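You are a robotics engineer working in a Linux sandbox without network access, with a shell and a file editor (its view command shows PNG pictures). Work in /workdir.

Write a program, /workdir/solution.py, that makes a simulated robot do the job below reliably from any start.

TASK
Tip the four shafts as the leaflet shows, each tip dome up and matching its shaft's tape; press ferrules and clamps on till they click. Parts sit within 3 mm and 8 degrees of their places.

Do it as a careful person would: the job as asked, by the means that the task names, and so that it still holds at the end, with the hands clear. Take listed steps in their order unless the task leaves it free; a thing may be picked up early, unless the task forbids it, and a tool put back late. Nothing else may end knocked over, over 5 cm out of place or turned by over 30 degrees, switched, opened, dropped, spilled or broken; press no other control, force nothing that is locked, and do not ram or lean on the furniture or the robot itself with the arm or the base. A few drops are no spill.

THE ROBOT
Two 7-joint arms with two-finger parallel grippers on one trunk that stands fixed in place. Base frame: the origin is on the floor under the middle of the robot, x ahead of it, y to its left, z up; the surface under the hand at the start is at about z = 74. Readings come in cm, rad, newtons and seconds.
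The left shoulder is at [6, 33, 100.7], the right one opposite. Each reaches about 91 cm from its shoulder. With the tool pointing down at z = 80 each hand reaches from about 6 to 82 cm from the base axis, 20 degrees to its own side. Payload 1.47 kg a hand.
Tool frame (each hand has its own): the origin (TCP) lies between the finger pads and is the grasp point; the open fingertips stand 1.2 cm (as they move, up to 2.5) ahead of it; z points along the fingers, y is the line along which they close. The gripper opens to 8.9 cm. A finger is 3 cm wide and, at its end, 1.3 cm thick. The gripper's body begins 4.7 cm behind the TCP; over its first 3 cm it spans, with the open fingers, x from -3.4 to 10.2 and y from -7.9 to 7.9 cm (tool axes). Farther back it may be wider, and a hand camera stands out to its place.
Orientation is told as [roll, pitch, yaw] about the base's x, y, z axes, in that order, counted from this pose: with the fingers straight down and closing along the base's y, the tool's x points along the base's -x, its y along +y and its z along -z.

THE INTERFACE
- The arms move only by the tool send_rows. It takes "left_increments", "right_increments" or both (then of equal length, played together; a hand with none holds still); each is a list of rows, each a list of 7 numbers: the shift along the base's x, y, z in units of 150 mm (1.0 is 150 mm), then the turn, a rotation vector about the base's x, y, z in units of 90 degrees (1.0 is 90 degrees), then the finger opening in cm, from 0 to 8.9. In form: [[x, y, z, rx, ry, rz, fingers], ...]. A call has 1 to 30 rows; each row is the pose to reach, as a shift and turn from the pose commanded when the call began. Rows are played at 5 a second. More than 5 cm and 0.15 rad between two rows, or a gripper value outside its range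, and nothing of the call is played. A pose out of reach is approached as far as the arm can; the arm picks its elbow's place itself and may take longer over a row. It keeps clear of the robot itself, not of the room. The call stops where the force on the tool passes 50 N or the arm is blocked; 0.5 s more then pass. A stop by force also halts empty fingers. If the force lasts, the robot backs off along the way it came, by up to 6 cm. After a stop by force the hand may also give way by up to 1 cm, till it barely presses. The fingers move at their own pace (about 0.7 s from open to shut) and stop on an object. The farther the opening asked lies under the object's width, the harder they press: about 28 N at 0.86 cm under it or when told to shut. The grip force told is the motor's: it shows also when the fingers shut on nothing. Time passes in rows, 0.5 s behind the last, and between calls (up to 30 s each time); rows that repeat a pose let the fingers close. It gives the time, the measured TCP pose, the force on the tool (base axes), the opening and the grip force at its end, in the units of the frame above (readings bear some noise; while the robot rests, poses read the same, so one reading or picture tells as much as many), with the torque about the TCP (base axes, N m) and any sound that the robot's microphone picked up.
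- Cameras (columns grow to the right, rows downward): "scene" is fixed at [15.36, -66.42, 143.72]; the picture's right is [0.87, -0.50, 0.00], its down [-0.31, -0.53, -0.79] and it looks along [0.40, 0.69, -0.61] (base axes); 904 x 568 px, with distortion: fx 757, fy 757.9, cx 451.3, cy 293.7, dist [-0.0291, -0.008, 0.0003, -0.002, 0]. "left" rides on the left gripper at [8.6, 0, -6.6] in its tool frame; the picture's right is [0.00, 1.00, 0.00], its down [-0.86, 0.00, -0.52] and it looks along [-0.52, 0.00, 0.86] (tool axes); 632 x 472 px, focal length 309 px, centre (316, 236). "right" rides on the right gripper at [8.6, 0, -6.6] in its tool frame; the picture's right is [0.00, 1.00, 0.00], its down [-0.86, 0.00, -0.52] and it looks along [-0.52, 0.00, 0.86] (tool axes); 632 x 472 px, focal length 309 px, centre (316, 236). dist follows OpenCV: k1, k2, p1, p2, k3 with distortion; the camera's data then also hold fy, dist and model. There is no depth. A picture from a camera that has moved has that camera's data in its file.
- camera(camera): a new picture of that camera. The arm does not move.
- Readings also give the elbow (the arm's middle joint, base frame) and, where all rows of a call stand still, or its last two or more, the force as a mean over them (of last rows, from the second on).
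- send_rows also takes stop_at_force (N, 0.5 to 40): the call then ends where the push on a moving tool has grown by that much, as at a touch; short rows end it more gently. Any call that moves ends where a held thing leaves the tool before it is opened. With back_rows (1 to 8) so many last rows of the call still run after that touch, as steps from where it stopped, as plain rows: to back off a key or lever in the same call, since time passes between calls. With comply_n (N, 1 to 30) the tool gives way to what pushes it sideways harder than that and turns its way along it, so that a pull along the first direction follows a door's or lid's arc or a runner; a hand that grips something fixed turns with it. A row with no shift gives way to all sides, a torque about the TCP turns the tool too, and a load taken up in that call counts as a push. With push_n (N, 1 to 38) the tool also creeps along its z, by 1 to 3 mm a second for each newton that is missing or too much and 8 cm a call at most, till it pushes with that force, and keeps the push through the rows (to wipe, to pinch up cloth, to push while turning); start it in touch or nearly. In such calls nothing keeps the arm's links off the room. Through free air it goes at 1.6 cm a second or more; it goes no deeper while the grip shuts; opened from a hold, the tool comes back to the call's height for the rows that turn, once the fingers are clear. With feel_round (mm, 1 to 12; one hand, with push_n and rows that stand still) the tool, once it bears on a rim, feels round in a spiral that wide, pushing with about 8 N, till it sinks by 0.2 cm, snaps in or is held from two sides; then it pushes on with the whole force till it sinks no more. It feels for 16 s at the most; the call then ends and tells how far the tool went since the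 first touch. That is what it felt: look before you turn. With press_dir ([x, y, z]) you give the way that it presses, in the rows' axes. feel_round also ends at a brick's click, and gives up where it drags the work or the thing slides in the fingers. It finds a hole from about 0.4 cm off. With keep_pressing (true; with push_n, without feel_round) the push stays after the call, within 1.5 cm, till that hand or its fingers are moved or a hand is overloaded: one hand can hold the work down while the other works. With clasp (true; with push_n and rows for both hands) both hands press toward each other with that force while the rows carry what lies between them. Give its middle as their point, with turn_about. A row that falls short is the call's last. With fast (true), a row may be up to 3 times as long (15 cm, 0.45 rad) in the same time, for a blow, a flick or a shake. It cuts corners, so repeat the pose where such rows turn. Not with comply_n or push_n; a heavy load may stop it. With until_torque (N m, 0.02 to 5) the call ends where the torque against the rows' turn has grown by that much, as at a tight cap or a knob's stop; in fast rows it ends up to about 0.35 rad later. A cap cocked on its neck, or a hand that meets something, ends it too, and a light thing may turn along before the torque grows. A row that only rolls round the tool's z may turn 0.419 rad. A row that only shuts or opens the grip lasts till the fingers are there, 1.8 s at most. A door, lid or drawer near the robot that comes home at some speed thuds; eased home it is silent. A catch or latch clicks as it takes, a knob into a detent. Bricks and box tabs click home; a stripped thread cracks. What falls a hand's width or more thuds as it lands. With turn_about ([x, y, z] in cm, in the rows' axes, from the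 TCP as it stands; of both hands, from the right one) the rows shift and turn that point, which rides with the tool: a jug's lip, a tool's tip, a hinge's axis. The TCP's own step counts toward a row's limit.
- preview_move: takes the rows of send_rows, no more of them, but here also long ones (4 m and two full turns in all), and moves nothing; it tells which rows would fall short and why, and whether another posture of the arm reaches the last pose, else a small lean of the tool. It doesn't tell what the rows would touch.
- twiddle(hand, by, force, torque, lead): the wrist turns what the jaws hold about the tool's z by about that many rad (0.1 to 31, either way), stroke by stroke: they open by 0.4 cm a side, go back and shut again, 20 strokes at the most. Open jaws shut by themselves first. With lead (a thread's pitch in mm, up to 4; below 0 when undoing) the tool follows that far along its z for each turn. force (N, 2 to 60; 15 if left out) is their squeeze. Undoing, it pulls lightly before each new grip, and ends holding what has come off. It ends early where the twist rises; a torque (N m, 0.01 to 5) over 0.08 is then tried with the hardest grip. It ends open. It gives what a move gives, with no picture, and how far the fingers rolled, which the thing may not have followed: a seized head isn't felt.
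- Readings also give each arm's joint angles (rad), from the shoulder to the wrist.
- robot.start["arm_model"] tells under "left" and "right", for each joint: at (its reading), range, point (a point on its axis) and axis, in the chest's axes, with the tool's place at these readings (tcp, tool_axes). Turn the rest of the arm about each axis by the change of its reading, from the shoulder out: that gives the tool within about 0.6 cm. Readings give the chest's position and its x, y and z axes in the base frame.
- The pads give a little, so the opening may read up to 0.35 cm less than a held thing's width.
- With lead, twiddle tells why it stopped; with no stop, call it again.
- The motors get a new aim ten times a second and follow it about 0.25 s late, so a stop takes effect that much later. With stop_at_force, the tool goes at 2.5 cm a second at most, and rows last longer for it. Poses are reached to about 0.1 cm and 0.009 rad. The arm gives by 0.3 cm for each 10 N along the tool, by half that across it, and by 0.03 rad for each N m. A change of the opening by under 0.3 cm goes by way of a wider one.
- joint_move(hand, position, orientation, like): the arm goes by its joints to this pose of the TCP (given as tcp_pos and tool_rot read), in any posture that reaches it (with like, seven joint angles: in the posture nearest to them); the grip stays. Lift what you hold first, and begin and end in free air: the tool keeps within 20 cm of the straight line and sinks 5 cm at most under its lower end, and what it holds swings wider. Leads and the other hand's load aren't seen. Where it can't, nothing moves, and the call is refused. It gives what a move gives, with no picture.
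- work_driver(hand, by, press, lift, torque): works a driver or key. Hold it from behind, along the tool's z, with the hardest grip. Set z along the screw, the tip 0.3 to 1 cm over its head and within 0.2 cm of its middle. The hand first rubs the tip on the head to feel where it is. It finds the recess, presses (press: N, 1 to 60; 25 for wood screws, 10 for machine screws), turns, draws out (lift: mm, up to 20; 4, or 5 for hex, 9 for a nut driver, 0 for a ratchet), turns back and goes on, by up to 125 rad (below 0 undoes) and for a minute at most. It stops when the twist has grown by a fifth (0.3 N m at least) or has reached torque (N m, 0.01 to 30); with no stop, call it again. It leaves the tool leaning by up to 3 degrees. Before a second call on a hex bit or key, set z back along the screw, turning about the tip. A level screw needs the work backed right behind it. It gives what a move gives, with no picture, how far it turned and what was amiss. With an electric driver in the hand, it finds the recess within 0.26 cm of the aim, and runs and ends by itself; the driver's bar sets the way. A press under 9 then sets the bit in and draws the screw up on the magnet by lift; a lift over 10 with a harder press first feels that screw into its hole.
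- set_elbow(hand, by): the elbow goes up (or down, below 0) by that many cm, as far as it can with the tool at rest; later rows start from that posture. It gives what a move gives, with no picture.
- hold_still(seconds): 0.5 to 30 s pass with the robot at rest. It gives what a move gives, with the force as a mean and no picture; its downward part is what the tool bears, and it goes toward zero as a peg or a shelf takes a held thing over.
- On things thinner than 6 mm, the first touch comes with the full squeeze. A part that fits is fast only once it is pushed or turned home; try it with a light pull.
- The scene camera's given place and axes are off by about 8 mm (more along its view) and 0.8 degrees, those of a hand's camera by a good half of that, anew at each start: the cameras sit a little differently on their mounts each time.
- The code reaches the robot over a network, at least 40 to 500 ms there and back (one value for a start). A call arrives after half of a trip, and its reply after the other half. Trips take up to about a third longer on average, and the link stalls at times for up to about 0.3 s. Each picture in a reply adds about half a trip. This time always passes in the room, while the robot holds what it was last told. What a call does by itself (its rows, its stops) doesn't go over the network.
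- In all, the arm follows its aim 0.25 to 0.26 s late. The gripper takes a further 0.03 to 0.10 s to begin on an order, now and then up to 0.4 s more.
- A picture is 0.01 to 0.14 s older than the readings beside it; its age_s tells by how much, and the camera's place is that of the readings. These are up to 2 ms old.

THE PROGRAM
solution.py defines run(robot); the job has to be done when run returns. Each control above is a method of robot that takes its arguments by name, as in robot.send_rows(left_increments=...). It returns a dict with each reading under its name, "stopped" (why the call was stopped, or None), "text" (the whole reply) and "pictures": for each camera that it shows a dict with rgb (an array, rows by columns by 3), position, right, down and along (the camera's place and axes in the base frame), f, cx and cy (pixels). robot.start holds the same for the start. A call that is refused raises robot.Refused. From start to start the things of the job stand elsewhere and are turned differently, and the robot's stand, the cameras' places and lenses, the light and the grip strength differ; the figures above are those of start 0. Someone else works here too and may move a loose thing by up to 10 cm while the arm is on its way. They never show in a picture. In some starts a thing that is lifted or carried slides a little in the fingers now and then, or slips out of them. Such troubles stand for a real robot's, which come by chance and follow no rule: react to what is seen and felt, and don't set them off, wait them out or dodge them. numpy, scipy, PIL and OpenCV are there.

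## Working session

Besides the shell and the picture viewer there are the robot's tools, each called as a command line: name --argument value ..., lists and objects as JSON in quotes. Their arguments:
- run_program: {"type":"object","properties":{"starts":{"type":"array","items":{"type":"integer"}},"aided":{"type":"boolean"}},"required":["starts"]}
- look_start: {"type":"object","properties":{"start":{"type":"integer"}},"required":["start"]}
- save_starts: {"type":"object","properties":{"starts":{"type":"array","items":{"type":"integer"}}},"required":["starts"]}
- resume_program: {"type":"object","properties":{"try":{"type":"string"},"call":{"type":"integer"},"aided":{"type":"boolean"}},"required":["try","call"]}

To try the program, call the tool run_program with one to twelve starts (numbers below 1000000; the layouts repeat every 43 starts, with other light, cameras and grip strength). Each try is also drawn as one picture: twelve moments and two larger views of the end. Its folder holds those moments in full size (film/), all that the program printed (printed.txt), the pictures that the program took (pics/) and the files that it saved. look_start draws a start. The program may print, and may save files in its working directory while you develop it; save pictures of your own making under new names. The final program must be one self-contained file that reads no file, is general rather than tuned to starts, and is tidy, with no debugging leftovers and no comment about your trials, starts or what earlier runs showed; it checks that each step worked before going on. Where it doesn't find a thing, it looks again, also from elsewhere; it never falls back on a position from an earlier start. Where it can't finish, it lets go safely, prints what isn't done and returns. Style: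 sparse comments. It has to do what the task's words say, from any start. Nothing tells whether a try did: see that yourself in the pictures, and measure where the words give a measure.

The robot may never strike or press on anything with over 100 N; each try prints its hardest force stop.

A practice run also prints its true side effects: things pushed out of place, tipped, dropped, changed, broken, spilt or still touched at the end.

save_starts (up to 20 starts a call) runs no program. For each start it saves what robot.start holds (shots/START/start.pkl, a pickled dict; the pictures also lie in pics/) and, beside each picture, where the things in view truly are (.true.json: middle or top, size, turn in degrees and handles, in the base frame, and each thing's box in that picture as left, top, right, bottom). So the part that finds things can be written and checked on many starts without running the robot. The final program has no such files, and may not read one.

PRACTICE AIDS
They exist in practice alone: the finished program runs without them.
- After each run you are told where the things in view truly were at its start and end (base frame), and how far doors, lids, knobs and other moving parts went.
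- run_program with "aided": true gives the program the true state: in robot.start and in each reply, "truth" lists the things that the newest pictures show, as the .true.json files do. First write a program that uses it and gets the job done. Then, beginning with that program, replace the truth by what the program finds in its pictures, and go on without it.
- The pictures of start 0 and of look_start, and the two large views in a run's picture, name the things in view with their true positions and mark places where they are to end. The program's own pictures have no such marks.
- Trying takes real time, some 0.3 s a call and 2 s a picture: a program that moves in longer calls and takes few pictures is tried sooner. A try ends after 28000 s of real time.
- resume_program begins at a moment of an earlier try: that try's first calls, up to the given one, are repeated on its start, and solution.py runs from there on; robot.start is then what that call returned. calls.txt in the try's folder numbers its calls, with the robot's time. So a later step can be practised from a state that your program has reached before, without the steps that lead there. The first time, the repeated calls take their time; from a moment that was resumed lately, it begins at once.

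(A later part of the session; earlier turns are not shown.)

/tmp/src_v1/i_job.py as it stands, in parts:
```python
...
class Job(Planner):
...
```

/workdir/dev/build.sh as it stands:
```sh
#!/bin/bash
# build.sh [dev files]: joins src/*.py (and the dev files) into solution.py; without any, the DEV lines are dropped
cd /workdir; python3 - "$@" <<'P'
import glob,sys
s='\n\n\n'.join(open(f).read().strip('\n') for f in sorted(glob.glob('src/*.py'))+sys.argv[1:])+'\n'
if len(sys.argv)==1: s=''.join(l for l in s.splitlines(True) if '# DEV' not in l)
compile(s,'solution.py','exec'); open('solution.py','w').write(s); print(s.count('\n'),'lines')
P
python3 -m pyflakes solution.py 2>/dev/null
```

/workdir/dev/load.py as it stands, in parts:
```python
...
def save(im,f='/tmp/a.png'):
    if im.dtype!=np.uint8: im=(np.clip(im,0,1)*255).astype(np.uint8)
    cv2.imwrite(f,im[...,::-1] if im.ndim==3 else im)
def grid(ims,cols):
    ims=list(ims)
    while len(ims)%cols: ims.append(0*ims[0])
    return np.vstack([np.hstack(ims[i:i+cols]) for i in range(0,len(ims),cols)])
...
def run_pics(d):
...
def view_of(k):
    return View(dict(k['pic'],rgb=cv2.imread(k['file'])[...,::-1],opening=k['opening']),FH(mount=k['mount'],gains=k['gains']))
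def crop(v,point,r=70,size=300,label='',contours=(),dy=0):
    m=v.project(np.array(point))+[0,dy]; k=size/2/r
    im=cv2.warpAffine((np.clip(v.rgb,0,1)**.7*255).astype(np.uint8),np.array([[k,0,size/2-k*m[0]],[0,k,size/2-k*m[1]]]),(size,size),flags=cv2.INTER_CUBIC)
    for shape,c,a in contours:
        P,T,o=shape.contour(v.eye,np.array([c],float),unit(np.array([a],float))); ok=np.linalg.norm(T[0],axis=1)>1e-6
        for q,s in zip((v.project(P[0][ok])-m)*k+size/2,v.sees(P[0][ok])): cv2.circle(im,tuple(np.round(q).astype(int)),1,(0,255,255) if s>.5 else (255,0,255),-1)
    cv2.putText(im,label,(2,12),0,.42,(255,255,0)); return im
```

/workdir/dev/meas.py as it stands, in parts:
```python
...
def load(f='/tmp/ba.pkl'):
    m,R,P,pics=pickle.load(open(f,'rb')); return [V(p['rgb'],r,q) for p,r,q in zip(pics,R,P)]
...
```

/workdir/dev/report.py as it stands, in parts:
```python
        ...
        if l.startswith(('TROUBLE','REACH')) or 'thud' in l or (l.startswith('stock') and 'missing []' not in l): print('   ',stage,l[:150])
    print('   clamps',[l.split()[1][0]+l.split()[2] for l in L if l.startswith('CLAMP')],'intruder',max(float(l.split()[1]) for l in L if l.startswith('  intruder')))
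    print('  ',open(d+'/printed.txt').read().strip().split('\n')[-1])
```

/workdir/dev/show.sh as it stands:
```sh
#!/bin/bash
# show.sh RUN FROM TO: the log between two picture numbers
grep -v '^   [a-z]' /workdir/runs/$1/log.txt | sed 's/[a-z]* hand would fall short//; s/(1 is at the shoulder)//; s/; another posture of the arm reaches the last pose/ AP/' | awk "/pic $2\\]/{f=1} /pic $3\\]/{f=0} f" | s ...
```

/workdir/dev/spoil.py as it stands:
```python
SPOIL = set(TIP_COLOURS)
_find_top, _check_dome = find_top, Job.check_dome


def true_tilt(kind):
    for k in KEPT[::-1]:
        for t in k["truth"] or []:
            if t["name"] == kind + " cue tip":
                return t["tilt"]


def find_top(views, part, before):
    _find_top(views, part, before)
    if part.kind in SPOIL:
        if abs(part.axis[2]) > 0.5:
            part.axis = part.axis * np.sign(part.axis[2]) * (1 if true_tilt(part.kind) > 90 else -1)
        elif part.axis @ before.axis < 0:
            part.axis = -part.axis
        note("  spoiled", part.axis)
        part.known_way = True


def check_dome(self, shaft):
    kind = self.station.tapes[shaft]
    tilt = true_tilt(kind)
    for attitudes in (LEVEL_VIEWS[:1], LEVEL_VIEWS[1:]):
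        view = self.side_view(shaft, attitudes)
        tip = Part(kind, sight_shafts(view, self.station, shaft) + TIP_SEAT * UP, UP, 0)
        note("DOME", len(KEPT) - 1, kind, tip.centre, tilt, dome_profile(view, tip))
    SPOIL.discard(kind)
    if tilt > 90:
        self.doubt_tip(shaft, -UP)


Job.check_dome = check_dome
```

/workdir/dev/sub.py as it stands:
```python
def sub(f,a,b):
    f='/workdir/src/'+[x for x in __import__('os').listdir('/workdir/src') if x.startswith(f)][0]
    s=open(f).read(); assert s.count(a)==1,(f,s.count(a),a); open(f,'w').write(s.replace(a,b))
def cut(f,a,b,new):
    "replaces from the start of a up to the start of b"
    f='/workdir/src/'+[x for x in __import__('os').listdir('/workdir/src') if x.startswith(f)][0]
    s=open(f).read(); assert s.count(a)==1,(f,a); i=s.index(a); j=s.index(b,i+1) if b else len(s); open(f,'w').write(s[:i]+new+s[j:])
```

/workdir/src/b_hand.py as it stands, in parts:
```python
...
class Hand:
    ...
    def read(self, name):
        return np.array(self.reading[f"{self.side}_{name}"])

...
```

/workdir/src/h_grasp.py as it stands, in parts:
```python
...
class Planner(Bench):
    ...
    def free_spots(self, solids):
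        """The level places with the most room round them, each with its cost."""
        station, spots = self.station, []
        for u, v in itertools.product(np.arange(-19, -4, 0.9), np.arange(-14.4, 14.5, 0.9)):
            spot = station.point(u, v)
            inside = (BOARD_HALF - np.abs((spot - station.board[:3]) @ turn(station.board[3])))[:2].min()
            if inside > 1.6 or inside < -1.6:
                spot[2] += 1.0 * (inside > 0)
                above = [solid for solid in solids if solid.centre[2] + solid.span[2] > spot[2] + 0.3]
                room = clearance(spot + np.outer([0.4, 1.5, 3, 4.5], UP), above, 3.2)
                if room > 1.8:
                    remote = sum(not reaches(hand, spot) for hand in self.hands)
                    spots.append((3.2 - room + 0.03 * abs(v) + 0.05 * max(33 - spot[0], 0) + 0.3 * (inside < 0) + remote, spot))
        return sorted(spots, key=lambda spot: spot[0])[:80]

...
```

```bash
cd /workdir; python3 - <<'E'
s=open('dev/spoil.py').read()
i=s.index('def check_dome')
s=s[:i]+'''def check_dome(self, shaft):
    _check_dome(self, shaft)
    SPOIL.discard(self.station.tapes[shaft])


Job.check_dome = check_dome
'''
open('dev/spoil.py','w').write(s)
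r=open('dev/report.py').read()
if 'DOME' not in r:
    r=r.replace("    print('   clamps'","    print('   domes',[l.split()[3]+'/'+l.split()[-1].strip('>') for l in L if l.startswith('DOME')])\n    print('   clamps'")
    open('dev/report.py','w').write(r)
E
dev/show.sh 017_start13 14 24 | head -30; dev/build.sh dev/dev.py dev/spoil.py
```

```text
[pic 14] [  68.09    1.67   87.85 -105.    -15.  ]
  preview [  68.96    4.92   82.69 -285.     20.  ] : row 3, 4, 5 (row 3: the arm is stretched; short by 0.5 cm and 0.314 rad AP)
[pic 15] [  68.09    1.67   87.85 -105.    -15.  ]
  preview [  68.96    4.92   82.69 -285.     20.  ] : row 3, 4, 5 (row 3: the arm is stretched; short by 0.5 cm and 0.297 rad AP)
[pic 16] [  68.09    1.67   87.85 -105.    -15.  ]
  top votes ferrule [-0.04  0.21  0.98] [5.45]
inspect 3 ferrule [68.62  3.75 75.14] [-0.04  0.21  0.98] 12 0.85 True <white [68.6, 4.0, 74.9] 0>
  colour ferrule 1.0
REACH no way to grip the ferrule
===== 0 0 86.4
[pic 17] [  68.52    6.01   87.79 -120.    -15.  ]
  preview [70.57  8.55 82.64 30.   20.  ] : row 2, 3, 4 (row 2: the arm is stretched; short by 0.7 cm and 0.419 rad AP)
  preview [70.67  8.31 82.64 15.   20.  ] : row 2, 3, 4 (row 2: the arm is stretched; short by 0.6 cm and 0.367 rad AP)
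[pic 18] [  68.52    6.01   87.79 -120.    -15.  ]
  preview [70.57  8.55 82.64 30.   20.  ] : row 2, 3, 4 (row 2: the arm is stretched; short by 0.7 cm and 0.436 rad AP)
  preview [70.67  8.31 82.64 15.   20.  ] : row 2, 3, 4 (row 2: the arm is stretched; short by 0.6 cm and 0.384 rad AP)
[pic 19] [  68.52    6.01   87.79 -120.    -15.  ]
  top votes ferrule [0.22 0.14 0.96] [5.63]
inspect 3 ferrule [69.57  8.01 75.17] [0.22 0.14 0.96] 15 0.87 True <white [69.6, 8.1, 74.9] 0>
  colour ferrule 1.0
plan move True 1.6 [  69.93    8.24   78.08 -147.25  -20.  ] [-1.4   0.    2.59] gap 1.13 -15.29 [  45.26   14.07   77.86 -120.    -35.29] [45.44 14.38 74.94] [0. 0. 1.]
[pic 20] [  69.93    8.24   83.76 -147.25  -20.  ]
  intruder 0.0
[pic 21] [  69.93    8.24   79.69 -147.25  -20.  ]
hover [ 0.01 -0.11  0.  ] 0.56 [ 0.11 -0.1  -0.02] <white [69.6, 8.1, 74.9] 0>
  grip 1.27 12.0 [0.  0.  0.3] -0.0
  rows {'stop_at_force': 4} 125.6 [45.17 13.99 78.13] [0.9 0.4 0.4] [' row 7 : asked']
  set down True [-0.02 -0.02  0.27  0.    0.  ]
===== 0 0 130.7
[pic 22] [  45.18   13.42   82.77 -105.     20.  ]
1967 lines
```

run_program --starts '[2,7]' --aided true

```text
start 2: the program ran to its end; ended at 3192 s after 1607 calls; force stops 0; side effects: none; picture: runs/022_start2/film.png
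truly, at the start (base frame, cm): blue cue tip middle [32.3, 5.4, 75.8], turned -107.0 degrees; brown cue tip middle [29.9, 11.4, 75.4], turned -101.0 degrees; green cue tip middle [36.8, 18.8, 75.4], turned 118.0 degrees; black cue tip middle [35.2, -4.7, 74.4], turned 84.0 degrees; white ferrule middle [43.4, 23.4, 74.9], turned -47.0 degrees; orange tip clamp middle [35.2, 6.1, 77.3], turned 91.0 degrees; white ferrule middle [27.3, 17.5, 74.9], turned -101.0 degrees; orange tip clamp middle [38.5, 13.4, 77.3], turned -109.0 degrees; white ferrule middle [45.5, 11.7, 74.9], turned 162.0 degrees; orange tip clamp middle [26.3, -1.8, 76.3], turned 146.0 degrees; white ferrule middle [25.9, 9.6, 74.9], turned 158.0 degrees; orange tip clamp middle [37.1, 24.7, 76.3], turned -59.0 degrees; black rubber wheel middle [45.3, 29.3, 74.5], turned -90.0 degrees; brass thumb nut middle [41.3, 34.5, 74.7], turned -90.0 degrees; brass thumb nut middle [37.3, 29.3, 74.7], turned -90.0 degrees; black rubber wheel middle [49.3, 34.5, 74.5], turned -90.0 degrees
truly, at the end (base frame, cm): blue cue tip middle [49.3, 20.5, 82.1], turned 80.0 degrees; brown cue tip middle [49.3, 13.5, 82.1], turned 78.0 degrees; green cue tip middle [49.3, 6.5, 82.1], turned 101.0 degrees; white ferrule middle [49.3, 6.5, 80.8], turned 108.0 degrees; orange tip clamp middle [49.3, -0.5, 81.3], turned -77.0 degrees; white ferrule middle [49.3, 13.5, 80.8], turned 79.0 degrees; orange tip clamp middle [49.3, 6.5, 81.3], turned 78.0 degrees; white ferrule middle [49.3, -0.5, 80.8], turned -18.0 degrees; orange tip clamp middle [49.3, 20.5, 81.3], turned -33.0 degrees; white ferrule middle [49.3, 20.5, 80.8], turned -44.0 degrees; orange tip clamp middle [49.3, 13.5, 81.3], turned 101.0 degrees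; black bar inlay middle [32.8, -42.1, 75.3], turned -1.0 degrees; red dot inlay middle [37.3, -39.5, 75.3], turned 82.0 degrees; purple diamond inlay middle [32.8, -36.9, 75.3], turned 100.0 degrees; brass thumb nut middle [32.9, 34.6, 74.7], turned -97.0 degrees; teal bar inlay middle [37.3, -34.3, 75.3], turned 3.0 degrees
Going on after trouble: the fingers met something
Going on after trouble: the part is not where it was
Going on after trouble: the hand met something
Going on after trouble: the hand met something
All four shafts are tipped and clamped.

start 7: the program ran to its end; ended at 2710 s after 1569 calls; force stops 0; side effects: none; picture: runs/022_start7/film.png
truly, at the start (base frame, cm): blue cue tip middle [31.9, -9.5, 75.4], turned -57.0 degrees; brown cue tip middle [39.7, 12.7, 74.4], turned 25.0 degrees; green cue tip middle [22.0, 6.2, 74.4], turned -43.0 degrees; black cue tip middle [23.0, -8.7, 74.4], turned -176.0 degrees; white ferrule middle [33.3, -13.3, 74.9], turned 69.0 degrees; orange tip clamp middle [37.2, -14.3, 76.3], turned -119.0 degrees; white ferrule middle [21.8, -15.3, 74.9], turned -38.0 degrees; orange tip clamp middle [34.4, 1.5, 77.3], turned -54.0 degrees; white ferrule middle [24.1, 13.9, 74.9], turned -53.0 degrees; orange tip clamp middle [32.2, 14.8, 76.3], turned 81.0 degrees; white ferrule middle [35.2, 9.1, 75.9], turned 132.0 degrees; orange tip clamp middle [27.6, -12.7, 76.3], turned -174.0 degrees; red arrow inlay middle [32.3, -23.5, 75.3], turned -86.0 degrees; red arrow inlay middle [32.3, -28.7, 75.3], turned -101.0 degrees; pocketed maple blank middle [40.3, -36.5, 76.4], turned -90.0 degrees; finished inlay sample middle [49.8, -36.5, 77.4], turned -90.0 degrees
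truly, at the end (base frame, cm): blue cue tip middle [44.3, 10.5, 82.1], turned 82.0 degrees; brown cue tip middle [44.3, 3.5, 82.1], turned 80.0 degrees; green cue tip middle [44.3, -3.6, 82.1], turned 41.0 degrees; black cue tip middle [44.3, -10.5, 82.1], turned -77.0 degrees; white ferrule middle [44.3, -10.5, 80.8], turned 168.0 degrees; orange tip clamp middle [44.3, -10.5, 81.3], turned -29.0 degrees; white ferrule middle [44.3, 10.5, 80.8], turned 52.0 degrees; orange tip clamp middle [44.3, -3.5, 81.3], turned 176.0 degrees; white ferrule middle [44.3, 3.5, 80.8], turned 52.0 degrees; orange tip clamp middle [44.3, 3.5, 81.3], turned -99.0 degrees; white ferrule middle [44.3, -3.5, 80.8], turned -177.0 degrees; orange tip clamp middle [44.3, 10.5, 81.3], turned 29.0 degrees; purple diamond inlay middle [27.8, -46.9, 75.3], turned 100.0 degrees; red dot inlay middle [32.3, -49.5, 75.3], turned 82.0 degrees; teal bar inlay middle [32.3, -44.3, 75.3], turned 3.0 degrees; black bar inlay middle [27.8, -52.1, 75.3], turned -1.0 degrees
Going on after trouble: the tip does not sit in the middle
Going on after trouble: the part is not where it was
All four shafts are tipped and clamped.
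```

```bash
cd /workdir; python3 dev/report.py 022
```

```text
# 022_start2 pics 295 {'stock': 5, 'ready': 1, 'untwist': 4, 'preview': 4, 'plan move': 20, 'make room': 0, 'slide': 0} ['black', 'green', 'brown', 'blue'] 
   {'blue': ([49.3, 20.5, 82.1], 0), 'brown': ([49.3, 13.5, 82.1], 0), 'green': ([49.3, 6.5, 82.1], 0), 'black': ([49.3, -0.5, 82.1], 0)}
    1 1 1056.5 TROUBLE the fingers met something
    1 1 1101.8 TROUBLE the part is not where it was
    1 1 1210.3 TROUBLE the hand met something
    1 1 1340.2 TROUBLE the hand met something
   domes ['-1.38/180', '0.88/0', '-1.29/180', '1.24/0', '-1.27/180', '0.98/0', '-1.11/180', '1.25/0']
   clamps ['f0.85', 'p2.63', 'e3.35', 'f0.25', 'p2.13', 'e3.59', 'f0.35', 'p2.28', 'e3.37', 'f1.6', 'e3.31'] intruder 0.0
   All four shafts are tipped and clamped.
# 022_start7 pics 284 {'stock': 4, 'ready': 1, 'untwist': 7, 'preview': 3, 'plan move': 18, 'make room': 0, 'slide': 1} ['black', 'green', 'brown', 'blue'] 
   {'blue': ([44.3, 10.5, 82.1], 0), 'brown': ([44.3, 3.5, 82.1], 0), 'green': ([44.3, -3.6, 82.1], 0), 'black': ([44.3, -10.5, 82.1], 0)}
    1 0 524.3 TROUBLE the tip does not sit in the middle
    1 2 1406.7 TROUBLE the part is not where it was
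   domes ['-1.51/180', '1.24/0', '-0.86/180', '1.32/0', '-0.76/180', '0.69/0', '-1.15/180', '0.33/0', '1.74/0']
   clamps ['f1.6', 'e3.6', 'f1.6', 'e3.59', 'f0.33', 'p2.05', 'e3.42', 'f0.07', 'p1.43', 'e3.42'] intruder 0.0
   All four shafts are tipped and clamped.
```

```bash
cd /workdir; awk '/===== 1 1 10[0-9][0-9]/{f=1} /===== 1 1 14/{f=0} f' runs/022_start2/log.txt | grep -v '^   [a-z]' | grep -v -E "colour|intruder|spoiled" | sed 's/[a-z]* hand would fall short//' | sed 's/^ *\(\[pic [0-9]*\] \[[^]]*\]\).*/\1/' | awk '/^\[pic/{p=$0; next} {if(p!="" && ($0 ~ /hover|rows|TROUBLE/))print p; p=""; print}' | cut -c1-180 | head -70
```

```text
===== 1 1 1056.5
  top votes green [-0.02 -0.01  1.  ] [ 0.8 -1. ]
inspect 3 green [30.9  23.74 74.47] [ 0.02  0.01 -1.  ] 179 0.67 True 
plan move True 1.69 [ 31.19  24.84  76.85  75.   -55.  ] [-1.3  0.   2.3] gap 0.06 75.0 [ 33.19  24.21  76.86 180.    20.  ] [31.18 24.21 74.67] [-1.  0. -0.]
[pic 99] [ 31.19  24.84  78.07  75.   -55.  ]
hover [0.13 0.05 0.  ] 0.68 [ 0.17 -0.17  0.15] 
  rows {'stop_at_force': 4} 1101.8 [31.25 25.02 77.82] [0.2 0.2 0.4] [' row 3 : asked']
TROUBLE the fingers met something
===== 1 1 1101.8
stock ['black', 'green', 'brown', 'blue'] 10.0 [36.23  9.86 74.    0.11] 6 missing [] 
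  top votes green [0.02 0.   1.  ] [-0.48]
inspect 3 green [30.88 23.82 74.45] [-0.02 -0.   -1.  ] 179 0.68 True 
  preview [ 30.58  22.72  76.83 255.   -55.  ] : row 4, 5, 6, 7, 8 (row 4: the arm would meet the robot's body; short by 0.3 cm and 0.925 rad; another posture of the arm reaches th
  preview [ 30.31  22.83  76.83 240.   -55.  ] : row 4, 5, 6, 7, 8 (row 4: the arm would meet the robot's body; short by 0.3 cm and 0.733 rad; another posture of the arm reaches th
  preview [ 30.88  22.68  76.83 270.   -55.  ] : row 4, 5, 6, 7, 8 (row 4: the arm would meet the robot's body; short by 0.3 cm and 1.03 rad; another posture of the arm reaches the
  preview [ 29.93  22.87  76.73 225.   -60.  ] : row 4, 5, 6, 7, 8 (row 4: the arm would meet the robot's body; short by 0.3 cm and 0.628 rad; another posture of the arm reaches th
plan move False 0.66 [ 30.73  24.36  76.98 105.    15.  ] [1.2 0.  2.3] gap 0.07 0 [ 31.51  24.21  76.87 180.    15.  ] [32.08 24.21 74.34] [-0. -0. -1.]
[pic 112] [ 30.73  24.36  78.19 105.    15.  ]
hover [-0.1   0.01  0.  ] 0.11 [ 0.1  -0.22  0.09] <orange [37.1, 24.7, 76.3] 0>
TROUBLE the part is not where it was
===== 1 1 1210.3
stock ['black', 'green', 'brown', 'blue'] 10.0 [36.21  9.84 74.    0.09] 5 missing [] 
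  top votes green [-0.    0.01  1.  ] [0.51]
inspect 3 green [33.86 31.69 74.45] [-0.    0.01  1.  ] 1 0.63 True <green [33.9, 31.8, 74.4] 180>
plan 4.17 [33.86 31.69 76.75  0.    0.  ] [0.   0.   2.41] 2.85
[pic 124] [33.86 31.69 83.37  0.    0.  ]
  rows {'stop_at_force': 4} 1340.2 [34.02 31.68 77.99] [-0.6 -1.4 -0.2] [' row 12 : asked']
TROUBLE the hand met something
===== 1 1 1340.2
stock ['black', 'green', 'brown', 'blue'] 10.0 [36.21  9.86 74.    0.04] 4 missing [] 
  top votes green [ 0.02  0.04 -1.  ] [-0.24]
inspect 3 green [33.91 31.64 74.48] [-0.02 -0.04  1.  ] 3 0.64 True <green [33.9, 31.8, 74.4] 180>
plan 4.21 [33.91 31.64 76.75 70.    0.  ] [0.   0.   2.41] 2.85
[pic 136] [33.91 31.64 83.37 70.    0.  ]
  rows {'stop_at_force': 4} 1468.0 [34.02 31.7  78.03] [-0.4 -0.1  1.8] [' row 12 : asked']
TROUBLE the hand met something
```

```bash
cd /workdir; cat > /tmp/v1.py <<'E'
exec(open('/workdir/dev/load.py').read())
K=run_pics('/workdir/runs/022_start2')
ims=[]
for i,p in ((96,[30.9,23.74,74.47]),(99,[30.9,23.74,74.47]),(108,[30.9,23.74,74.47]),(112,[30.9,23.74,74.47]),(121,[33.86,31.69,74.45]),(122,[33.86,31.69,74.45]),(124,[33.86,31.69,74.45]),(136,[33.86,31.69,74.45])):
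    ims.append(crop(view_of(K[i]),p,r=130,size=380,label=str(i)))
save(grid(ims,4))
for i in range(90,150):
    print(i,[(t['centre'],t['tilt']) for t in K[i]['truth'] if t['name'].startswith('green cue')],[t['centre'] for t in K[i]['truth'] if 'nut' in t['name']]) if i%4==0 else 0
E
OMP_NUM_THREADS=1 python3 /tmp/v1.py; awk '/===== 1 1 1468/{f=1} /===== 1 2 /{f=0} f' runs/022_start2/log.txt | grep -E "^(inspect|plan|hover|  grip|  set|DOME)" | cut -c1-180 | head; grep -E "^plan move" runs/022_start2/log.txt | cut -c1-190
```

```text
92 [([31.3, 24.2, 74.7], 90)] [[37.3, 29.3, 74.7], [33.3, 34.5, 74.7], [41.3, 34.5, 74.7]]
96 [] []
100 [] []
104 [] []
108 [] []
112 [([33.9, 31.8, 74.4], 180)] [[37.3, 29.3, 74.7], [33.3, 34.5, 74.7], [41.3, 34.5, 74.7]]
116 [([33.9, 31.8, 74.4], 180)] [[37.3, 29.3, 74.7], [33.3, 34.5, 74.7]]
120 [([33.9, 31.8, 74.4], 180)] []
124 [([33.9, 31.8, 74.4], 180)] [[33.3, 34.5, 74.7], [37.3, 29.3, 74.7], [41.3, 34.5, 74.7]]
128 [([33.9, 31.8, 74.4], 180)] [[37.3, 29.3, 74.7], [33.3, 34.5, 74.7]]
132 [([33.9, 31.8, 74.4], 180)] []
136 [([33.9, 31.8, 74.4], 180)] [[33.3, 34.5, 74.7], [37.3, 29.3, 74.7], [41.3, 34.5, 74.7]]
140 [([33.9, 31.8, 74.4], 180)] [[37.3, 29.3, 74.7], [33.3, 34.5, 74.7]]
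144 [([33.9, 31.8, 74.4], 180)] []
148 [([33.9, 31.8, 74.4], 180)] [[33.3, 34.5, 74.7], [37.3, 29.3, 74.7], [41.3, 34.5, 74.7]]
inspect 3 green [33.9  31.57 74.45] [-0.02 -0.    1.  ] 1 0.63 True <green [33.9, 31.8, 74.4] 180>
plan 4.31 [ 33.9   31.57  76.75 120.     0.  ] [0.   0.   2.41] 2.85
hover [-0.02 -0.01  0.  ] 0.52 [ 0.05 -0.3  -0.02] <green [33.9, 31.8, 74.4] 180>
  grip 1.29 20.3 [ 0.8 -0.7  0.1] 0.06
DOME 153 green -1.29 <green [49.3, 6.5, 82.1] 180>
inspect 3 green [49.31  6.32 82.23] [ 0.02  0.07 -1.  ] 176 0.71 True <green [49.3, 6.5, 82.1] 180>
plan move True 1.24 [ 47.97   6.32  84.51 180.   -60.  ] [-1.3  0.   2.3] gap 0.07 75.0 [ 33.03  24.21  76.8  180.    15.  ] [31.18 24.21 74.67] [-1.  0. -0.]
hover [0.01 0.02 0.  ] 0.67 [ 0.08 -0.22  0.07] <green [49.3, 6.5, 82.1] 180>
  grip 1.29 20.3 [-0.1  0.8 -0.5] 0.03
  set down True [-0.01  0.   -0.05  0.    0.  ]
plan move False 0.21 [ 35.21  -4.81  76.65 105.     0.  ] [0.  0.  2.3] gap 0.14 0 [37.5   9.81 77.64 90.    0.  ] [37.5   9.81 75.34] [-0. -0. -1.]
plan move True 2.86 [ 37.64  10.49  77.87  75.   -50.  ] [-1.3  0.   2.3] gap 0.06 75.0 [ 33.33  24.21  76.9  180.    25.  ] [31.18 24.21 74.67] [-1.  0. -0.]
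plan move True 1.46 [30.47 23.84 76.96  5.94 -5.  ] [-1.1 -0.   2.2] gap 0.34 -54.8 [ 30.23  23.26  76.72 225.   -59.8 ] [31.18 24.21 74.34] [0. 0. 1.]
plan move True 1.24 [ 47.93  -0.67  84.53 180.   -60.  ] [-1.3  0.   2.3] gap 0.07 75.0 [ 33.03  24.21  76.8  180.    15.  ] [31.18 24.21 74.67] [-1.  0. -0.]
plan move True 1.08 [ 30.67  23.95  77.08   1.97 -10.  ] [-1.1  0.   2.2] gap 0.32 -52.94 [ 30.15  23.18  76.64 225.   -62.94] [31.18 24.21 74.34] [0. 0. 1.]
plan move True 1.91 [ 35.67  18.    77.61 210.   -60.  ] [-1.3 -0.   2.3] gap 0.07 75.0 [ 33.03  24.21  76.8  180.    15.  ] [31.18 24.21 74.67] [-1.  0. -0.]
plan move True 1.33 [30.35 23.97 76.93  3.8  -5.  ] [-1.1  0.   2.2] gap 0.34 -55.29 [ 30.22  23.24  76.71 225.   -60.29] [31.18 24.21 74.34] [0. 0. 1.]
plan move True 1.69 [ 31.19  24.84  76.85  75.   -55.  ] [-1.3  0.   2.3] gap 0.06 75.0 [ 33.19  24.21  76.86 180.    20.  ] [31.18 24.21 74.67] [-1.  0. -0.]
plan move False 0.66 [ 30.73  24.36  76.98 105.    15.  ] [1.2 0.  2.3] gap 0.07 0 [ 31.51  24.21  76.87 180.    15.  ] [32.08 24.21 74.34] [-0. -0. -1.]
plan move True 1.24 [ 47.97   6.32  84.51 180.   -60.  ] [-1.3  0.   2.3] gap 0.07 75.0 [ 33.03  24.21  76.8  180.    15.  ] [31.18 24.21 74.67] [-1.  0. -0.]
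plan move True 1.22 [30.47 24.06 76.98  3.18 -5.  ] [-1.1  0.   2.2] gap 0.35 -53.76 [ 32.08  25.51  76.74  90.   -58.76] [32.08 24.21 74.34] [0. 0. 1.]
plan move False 0.79 [ 29.1   11.28  77.91 180.    10.  ] [1.2 0.  2.3] gap 0.09 0 [ 31.3   24.21  76.81 180.    10.  ] [32.08 24.21 74.34] [-0. -0. -1.]
plan move True 1.83 [ 31.98  25.27  76.69  90.   -55.  ] [-1.3  0.   2.3] gap 0.06 75.0 [ 33.19  24.21  76.86 180.    20.  ] [31.18 24.21 74.67] [-1.  0. -0.]
plan move True 1.25 [30.57 23.97 77.06  1.77 -5.  ] [-1.1  0.   2.2] gap 0.35 -53.81 [ 32.08  25.52  76.74  90.   -58.81] [32.08 24.21 74.34] [0. 0. 1.]
plan move True 1.25 [ 48.13  12.99  84.43 195.   -60.  ] [-1.3 -0.   2.3] gap 0.07 75.0 [ 33.03  24.21  76.8  180.    15.  ] [31.18 24.21 74.67] [-1.  0. -0.]
plan move True 1.33 [30.62 23.96 76.97  3.57 -5.  ] [-1.1  0.   2.2] gap 0.35 -54.36 [ 30.24  23.27  76.73 225.   -59.36] [31.18 24.21 74.34] [0. 0. 1.]
plan move True 2.71 [ 31.37   5.18  78.2  180.57 -50.  ] [-1.3  0.   2.3] gap 0.4 52.43 [ 33.48  24.21  76.91 180.     2.43] [32.08 24.21 74.67] [-1.  0.  0.]
plan move True 1.28 [31.13 23.9  76.96 -1.15 -5.  ] [-1.1  0.   2.2] gap 0.35 -57.13 [ 29.27  23.2   76.66 225.   -62.13] [30.28 24.21 74.34] [0. 0. 1.]
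plan move True 1.28 [ 48.67  21.49  84.41 120.   -60.  ] [-1.3  0.   2.3] gap 0.07 75.0 [ 33.03  24.21  76.8  180.    15.  ] [31.18 24.21 74.67] [-1.  0. -0.]
plan move True 1.41 [30.61 23.95 77.02  5.48 -5.  ] [-1.1  0.   2.2] gap 0.34 -54.6 [ 30.23  23.26  76.73 225.   -59.6 ] [31.18 24.21 74.34] [0. 0. 1.]
```

View /tmp/a.png

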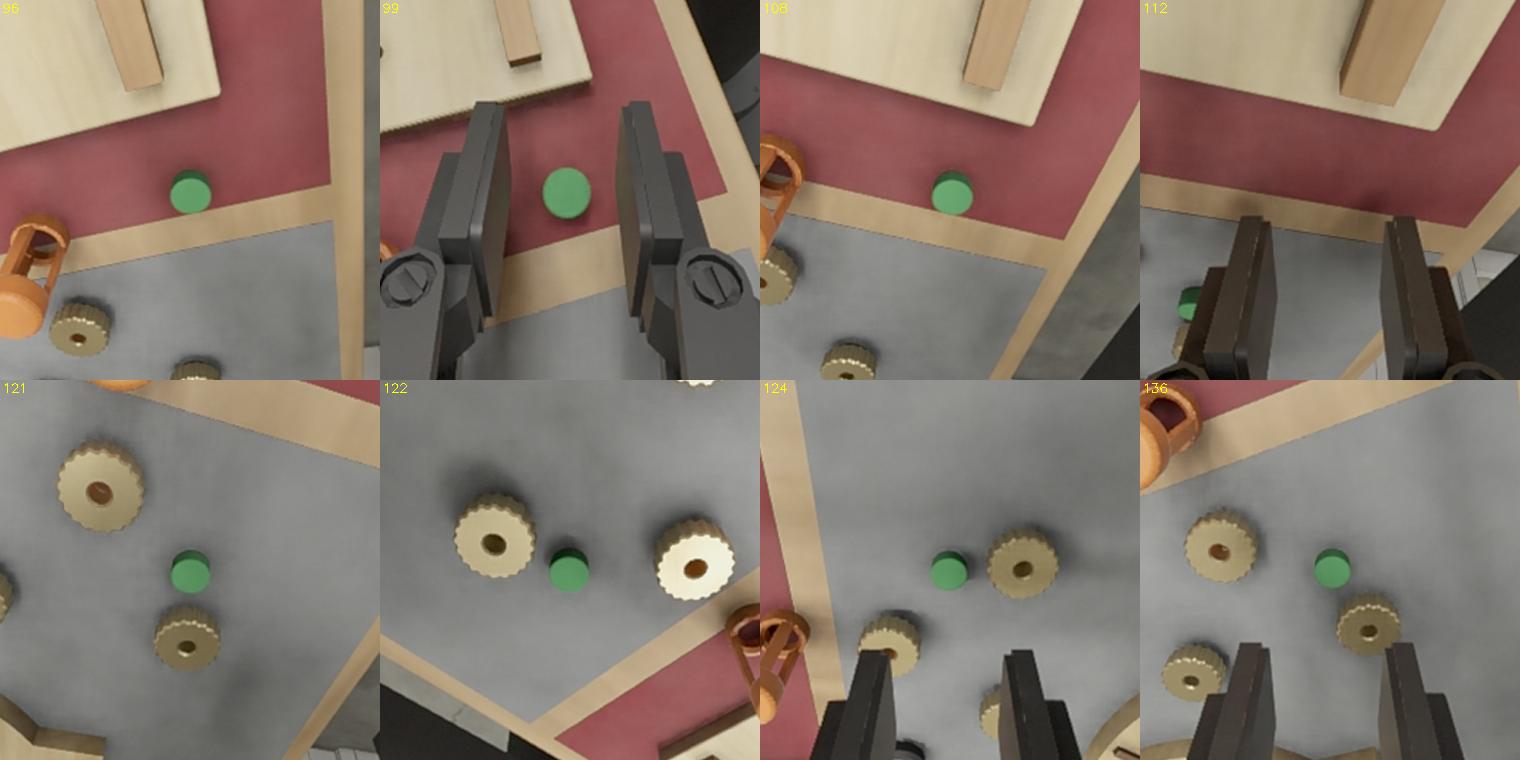

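```bash
cd /workdir; cat > /tmp/e4.py <<'E'
exec(open('/workdir/dev/sub.py').read())
sub('h_grasp','3.2 - room + 0.03 * abs(v) + 0.05','3.2 - room + (v / 14) ** 2 + 0.05')
E
python3 /tmp/e4.py; dev/build.sh dev/dev.py
```

```text
1937 lines
```

run_program --starts '[1,5,11,18,23,28]' --aided true

```text
start 1: the program ran to its end; ended at 1058 s after 660 calls; force stops 0; side effects: none; picture: runs/023_start1/film.png
truly, at the start (base frame, cm): blue cue tip middle [23.3, 9.6, 74.4], turned -56.0 degrees; brown cue tip middle [36.2, 14.0, 75.4], turned -117.0 degrees; green cue tip middle [29.1, 14.7, 75.4], turned 125.0 degrees; black cue tip middle [22.4, 14.4, 74.4], turned 152.0 degrees; white ferrule middle [49.2, 7.5, 74.9], turned -16.0 degrees; orange tip clamp middle [23.8, 23.9, 76.3], turned -77.0 degrees; white ferrule middle [38.5, -4.5, 74.9], turned -109.0 degrees; orange tip clamp middle [24.2, -5.5, 76.3], turned -62.0 degrees; white ferrule middle [30.3, -3.0, 74.9], turned 16.0 degrees; orange tip clamp middle [40.1, 10.3, 76.5], turned 91.0 degrees; white ferrule middle [27.5, 5.9, 75.9], turned 110.0 degrees; orange tip clamp middle [38.3, 23.7, 76.3], turned 36.0 degrees; red arrow inlay middle [32.3, -13.5, 75.3], turned -86.0 degrees; black bar inlay middle [27.8, -10.9, 75.3], turned -6.0 degrees; red arrow inlay middle [32.3, -18.7, 75.3], turned -101.0 degrees; black rubber wheel middle [40.3, 29.3, 74.5], turned -90.0 degrees
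truly, at the end (base frame, cm): blue cue tip middle [44.3, 20.5, 82.1], turned 126.0 degrees; brown cue tip middle [44.3, 13.5, 82.1], turned 169.0 degrees; green cue tip middle [44.3, 6.5, 82.1], turned -44.0 degrees; black cue tip middle [44.3, -0.5, 82.1], turned -31.0 degrees; white ferrule middle [44.3, 6.5, 80.8], turned -16.0 degrees; white ferrule middle [44.3, -0.5, 80.8], turned 121.0 degrees; orange tip clamp middle [44.3, -0.5, 81.3], turned -151.0 degrees; white ferrule middle [44.3, 20.5, 80.8], turned -74.0 degrees; orange tip clamp middle [44.3, 20.5, 81.3], turned 73.0 degrees; white ferrule middle [44.3, 13.5, 80.8], turned 111.0 degrees; orange tip clamp middle [44.3, 6.5, 81.3], turned -153.0 degrees; black bar inlay middle [27.8, -42.1, 75.3], turned -1.0 degrees; red dot inlay middle [32.3, -39.5, 75.3], turned 82.0 degrees; purple diamond inlay middle [27.8, -36.9, 75.3], turned 100.0 degrees; plywood rest frame middle [40.3, 47.7, 76.0], turned -90.0 degrees; teal bar inlay middle [32.3, -34.3, 75.3], turned 3.0 degrees
All four shafts are tipped and clamped.

start 5: the program ran to its end; ended at 1172 s after 722 calls; force stops 0; side effects: none; picture: runs/023_start5/film.png
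truly, at the start (base frame, cm): blue cue tip middle [23.8, -11.8, 74.4], turned 13.0 degrees; brown cue tip middle [28.9, 11.7, 74.4], turned -36.0 degrees; green cue tip middle [22.0, -6.7, 74.4], turned -14.0 degrees; black cue tip middle [35.7, -3.9, 75.7], turned 110.0 degrees; white ferrule middle [23.5, -1.3, 74.9], turned 123.0 degrees; orange tip clamp middle [31.1, -12.9, 76.3], turned 144.0 degrees; white ferrule middle [33.1, 15.2, 74.9], turned -67.0 degrees; orange tip clamp middle [36.4, -14.7, 76.3], turned 6.0 degrees; white ferrule middle [25.9, -15.9, 74.9], turned 152.0 degrees; orange tip clamp middle [40.1, 5.9, 76.3], turned 20.0 degrees; white ferrule middle [50.5, 10.6, 74.9], turned 137.0 degrees; orange tip clamp middle [31.8, 0.7, 77.3], turned 37.0 degrees; black rubber wheel middle [40.3, 19.3, 74.5], turned -90.0 degrees; black rubber wheel middle [44.3, 24.5, 74.5], turned -90.0 degrees; brass thumb nut middle [36.3, 24.5, 74.7], turned -90.0 degrees; black rubber wheel middle [48.3, 19.3, 74.5], turned -90.0 degrees
truly, at the end (base frame, cm): black cue tip middle [44.3, -10.5, 82.1], turned -57.0 degrees; white ferrule middle [44.3, 3.5, 80.8], turned 39.0 degrees; orange tip clamp middle [44.3, -3.5, 81.3], turned -160.0 degrees; white ferrule middle [44.3, -3.5, 80.8], turned 157.0 degrees; orange tip clamp middle [44.3, 3.5, 81.3], turned -143.0 degrees; purple diamond inlay middle [27.8, -46.9, 75.3], turned 100.0 degrees; red dot inlay middle [32.3, -49.5, 75.3], turned 82.0 degrees; teal bar inlay middle [32.3, -44.3, 75.3], turned 3.0 degrees; black bar inlay middle [27.8, -52.1, 75.3], turned -1.0 degrees; black dot inlay middle [27.8, -41.7, 75.3], turned 87.0 degrees; teal bar inlay middle [32.3, -39.1, 75.3], turned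 -10.0 degrees; slotted wheel arm middle [27.9, 53.2, 75.4], turned -95.0 degrees; slotted wheel arm middle [33.3, 53.2, 75.4], turned -91.0 degrees; teal lozenge inlay middle [27.8, -36.5, 75.3], turned -82.0 degrees; pocketed maple blank middle [40.3, -36.5, 76.4], turned -90.0 degrees; slotted wheel arm middle [38.8, 53.2, 75.4], turned -87.0 degrees
All four shafts are tipped and clamped.

start 11: the program ran to its end; ended at 1010 s after 639 calls; force stops 0; side effects: none; picture: runs/023_start11/film.png
truly, at the start (base frame, cm): blue cue tip middle [28.4, -15.4, 74.4], turned -105.0 degrees; brown cue tip middle [22.2, -8.5, 74.4], turned -46.0 degrees; green cue tip middle [37.5, 5.6, 75.4], turned -58.0 degrees; black cue tip middle [27.5, 6.0, 75.7], turned -58.0 degrees; white ferrule middle [24.4, 1.7, 75.9], turned 60.0 degrees; orange tip clamp middle [38.9, -15.1, 76.3], turned 117.0 degrees; white ferrule middle [24.5, -13.3, 74.9], turned -91.0 degrees; orange tip clamp middle [30.7, 0.7, 77.3], turned -36.0 degrees; white ferrule middle [32.2, -15.1, 74.9], turned 122.0 degrees; orange tip clamp middle [31.8, 14.3, 76.3], turned -7.0 degrees; white ferrule middle [33.7, 8.4, 75.9], turned -163.0 degrees; orange tip clamp middle [21.4, -2.3, 76.3], turned -30.0 degrees; tipping leaflet middle [64.7, -13.2, 87.3], turned -92.0 degrees; red arrow inlay middle [32.3, -23.5, 75.3], turned -86.0 degrees; black bar inlay middle [27.8, -20.9, 75.3], turned -6.0 degrees; red arrow inlay middle [32.3, -28.7, 75.3], turned -101.0 degrees
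truly, at the end (base frame, cm): blue cue tip middle [44.3, 10.4, 82.1], turned -14.0 degrees; brown cue tip middle [44.3, 3.5, 82.1], turned 126.0 degrees; green cue tip middle [44.3, -3.5, 82.1], turned 20.0 degrees; black cue tip middle [44.3, -10.5, 82.1], turned 33.0 degrees; white ferrule middle [44.3, 3.5, 80.8], turned -121.0 degrees; orange tip clamp middle [44.3, -10.5, 81.3], turned 35.0 degrees; white ferrule middle [44.3, 10.5, 80.8], turned 10.0 degrees; orange tip clamp middle [44.3, -3.5, 81.3], turned 145.0 degrees; white ferrule middle [44.3, -10.5, 80.8], turned -158.0 degrees; orange tip clamp middle [44.3, 3.5, 81.3], turned 173.0 degrees; white ferrule middle [44.3, -3.5, 80.8], turned 16.0 degrees; orange tip clamp middle [44.3, 10.5, 81.3], turned 160.0 degrees; purple diamond inlay middle [27.8, -46.9, 75.3], turned 100.0 degrees; red dot inlay middle [32.3, -49.5, 75.3], turned 82.0 degrees; teal bar inlay middle [32.3, -44.3, 75.3], turned 3.0 degrees; black bar inlay middle [27.8, -52.1, 75.3], turned -1.0 degrees
All four shafts are tipped and clamped.

start 18: the program ran to its end; ended at 1241 s after 669 calls; force stops 0; side effects: none; picture: runs/023_start18/film.png
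truly, at the start (base frame, cm): blue cue tip middle [31.8, -10.0, 75.4], turned -2.0 degrees; brown cue tip middle [37.9, 8.2, 75.4], turned -50.0 degrees; green cue tip middle [36.2, -15.8, 74.4], turned 149.0 degrees; black cue tip middle [25.5, -11.9, 74.4], turned -95.0 degrees; white ferrule middle [28.9, 3.7, 75.9], turned -14.0 degrees; orange tip clamp middle [23.4, -15.4, 76.3], turned 151.0 degrees; white ferrule middle [30.3, -13.9, 74.9], turned -80.0 degrees; orange tip clamp middle [39.8, -4.9, 76.7], turned 6.0 degrees; white ferrule middle [29.2, -5.4, 75.9], turned -70.0 degrees; orange tip clamp middle [36.9, 15.1, 76.3], turned 109.0 degrees; white ferrule middle [36.2, -12.7, 74.9], turned 161.0 degrees; orange tip clamp middle [29.3, 14.2, 76.3], turned 74.0 degrees; brass thumb nut middle [32.3, 19.3, 74.7], turned -90.0 degrees; black rubber wheel middle [40.3, 19.3, 74.5], turned -90.0 degrees; brass thumb nut middle [36.3, 24.5, 74.7], turned -90.0 degrees; red arrow inlay middle [32.3, -23.5, 75.3], turned -86.0 degrees
truly, at the end (base frame, cm): blue cue tip middle [44.3, 10.5, 82.1], turned 68.0 degrees; brown cue tip middle [44.3, 3.5, 82.1], turned -56.0 degrees; green cue tip middle [44.3, -3.5, 82.1], turned -123.0 degrees; black cue tip middle [44.3, -10.5, 82.1], turned 9.0 degrees; white ferrule middle [44.3, 3.5, 80.8], turned 166.0 degrees; orange tip clamp middle [44.3, -10.5, 81.3], turned -120.0 degrees; white ferrule middle [44.3, 10.5, 80.8], turned 0.0 degrees; orange tip clamp middle [44.3, 10.5, 81.3], turned -57.0 degrees; white ferrule middle [44.3, -3.5, 80.8], turned 109.0 degrees; orange tip clamp middle [44.3, -3.5, 81.3], turned -76.0 degrees; white ferrule middle [44.3, -10.5, 80.8], turned -108.0 degrees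; orange tip clamp middle [44.3, 3.5, 81.3], turned -106.0 degrees; purple diamond inlay middle [27.8, -46.9, 75.3], turned 100.0 degrees; red dot inlay middle [32.3, -49.5, 75.3], turned 82.0 degrees; teal bar inlay middle [32.3, -44.3, 75.3], turned 3.0 degrees; black bar inlay middle [27.8, -52.1, 75.3], turned -1.0 degrees
All four shafts are tipped and clamped.

start 23: the program ran to its end; ended at 1661 s after 999 calls; force stops 0; side effects: none; picture: runs/023_start23/film.png
truly, at the start (base frame, cm): blue cue tip middle [31.8, 12.9, 74.4], turned 167.0 degrees; brown cue tip middle [44.9, 8.1, 74.4], turned 117.0 degrees; green cue tip middle [38.6, -14.2, 74.4], turned 28.0 degrees; black cue tip middle [28.7, -15.1, 74.4], turned 134.0 degrees; white ferrule middle [27.5, -6.2, 74.6], turned -90.0 degrees; orange tip clamp middle [29.2, 15.7, 76.3], turned 44.0 degrees; white ferrule middle [42.1, 14.7, 74.9], turned 50.0 degrees; orange tip clamp middle [37.4, 3.6, 77.3], turned -25.0 degrees; white ferrule middle [26.0, 9.9, 74.9], turned -49.0 degrees; orange tip clamp middle [44.3, -9.2, 76.3], turned 131.0 degrees; white ferrule middle [29.3, 3.0, 75.9], turned 147.0 degrees; orange tip clamp middle [33.1, -0.7, 77.3], turned -91.0 degrees; red arrow inlay middle [37.3, -23.5, 75.3], turned -86.0 degrees; black bar inlay middle [32.8, -20.9, 75.3], turned -6.0 degrees; red arrow inlay middle [37.3, -28.7, 75.3], turned -101.0 degrees; purple diamond inlay middle [32.8, -26.1, 75.3], turned 96.0 degrees
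truly, at the end (base frame, cm): blue cue tip middle [49.3, 10.5, 82.1], turned -55.0 degrees; brown cue tip middle [49.3, 3.5, 82.1], turned 122.0 degrees; green cue tip middle [49.3, -3.6, 82.1], turned 144.0 degrees; black cue tip middle [49.3, -10.5, 82.1], turned -141.0 degrees; white ferrule middle [49.3, 10.5, 80.8], turned 56.0 degrees; orange tip clamp middle [49.3, 10.5, 81.3], turned -136.0 degrees; white ferrule middle [49.3, -3.5, 80.8], turned 140.0 degrees; orange tip clamp middle [49.3, -3.5, 81.3], turned 173.0 degrees; white ferrule middle [49.3, 3.5, 80.8], turned 131.0 degrees; orange tip clamp middle [49.3, -10.5, 81.3], turned -56.0 degrees; white ferrule middle [49.3, -10.5, 80.8], turned -33.0 degrees; orange tip clamp middle [49.3, 3.5, 81.3], turned 109.0 degrees; purple diamond inlay middle [32.8, -46.9, 75.3], turned 100.0 degrees; black bar inlay middle [32.8, -52.1, 75.3], turned -1.0 degrees; black dot inlay middle [32.8, -41.7, 75.3], turned 87.0 degrees; red dot inlay middle [37.3, -49.5, 75.3], turned 82.0 degrees
Going on after trouble: the part is not where it was
Going on after trouble: the part is not where it was
Going on after trouble: the part is not where it was
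Going on after trouble: the part is not where it was
All four shafts are tipped and clamped.

start 28: the program ran to its end; ended at 1205 s after 756 calls; force stops 0; side effects: none; picture: runs/023_start28/film.png
truly, at the start (base frame, cm): blue cue tip middle [31.1, 1.4, 75.4], turned -49.0 degrees; brown cue tip middle [32.2, -12.7, 74.4], turned -5.0 degrees; green cue tip middle [20.8, -6.3, 74.4], turned 26.0 degrees; black cue tip middle [27.4, 5.4, 75.7], turned 144.0 degrees; white ferrule middle [34.8, 14.7, 74.9], turned 91.0 degrees; orange tip clamp middle [28.2, -8.9, 77.3], turned -132.0 degrees; white ferrule middle [26.2, 15.7, 74.9], turned -74.0 degrees; orange tip clamp middle [38.1, 4.7, 77.3], turned 77.0 degrees; white ferrule middle [31.9, 12.4, 74.6], turned 180.0 degrees; orange tip clamp middle [36.5, -14.5, 75.0], turned -180.0 degrees; white ferrule middle [20.9, 10.5, 74.9], turned 116.0 degrees; orange tip clamp middle [23.1, 2.7, 76.3], turned 134.0 degrees; black rubber wheel middle [40.3, 19.3, 74.5], turned -90.0 degrees; brass thumb nut middle [36.3, 24.5, 74.7], turned -90.0 degrees; black rubber wheel middle [44.3, 24.5, 74.5], turned -90.0 degrees; brass thumb nut middle [32.3, 19.3, 74.7], turned -90.0 degrees
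truly, at the end (base frame, cm): blue cue tip middle [44.3, 10.5, 82.1], turned 52.0 degrees; white ferrule middle [44.3, -10.5, 80.8], turned -160.0 degrees; orange tip clamp middle [44.3, 3.5, 81.3], turned 68.0 degrees; orange tip clamp middle [44.3, -3.5, 81.3], turned -103.0 degrees; white ferrule middle [44.3, 10.5, 80.8], turned -83.0 degrees; orange tip clamp middle [44.3, 10.5, 81.3], turned 151.0 degrees; orange tip clamp middle [44.3, -10.5, 81.3], turned -47.0 degrees; purple diamond inlay middle [27.8, -46.9, 75.3], turned 100.0 degrees; red dot inlay middle [32.3, -49.5, 75.3], turned 82.0 degrees; teal bar inlay middle [32.3, -44.3, 75.3], turned 3.0 degrees; black bar inlay middle [27.8, -52.1, 75.3], turned -1.0 degrees; black dot inlay middle [27.8, -41.7, 75.3], turned 87.0 degrees; teal bar inlay middle [32.3, -39.1, 75.3], turned -10.0 degrees; slotted wheel arm middle [27.9, 53.2, 75.4], turned -95.0 degrees; slotted wheel arm middle [33.3, 53.2, 75.4], turned -91.0 degrees; teal lozenge inlay middle [27.8, -36.5, 75.3], turned -82.0 degrees
All four shafts are tipped and clamped.
```

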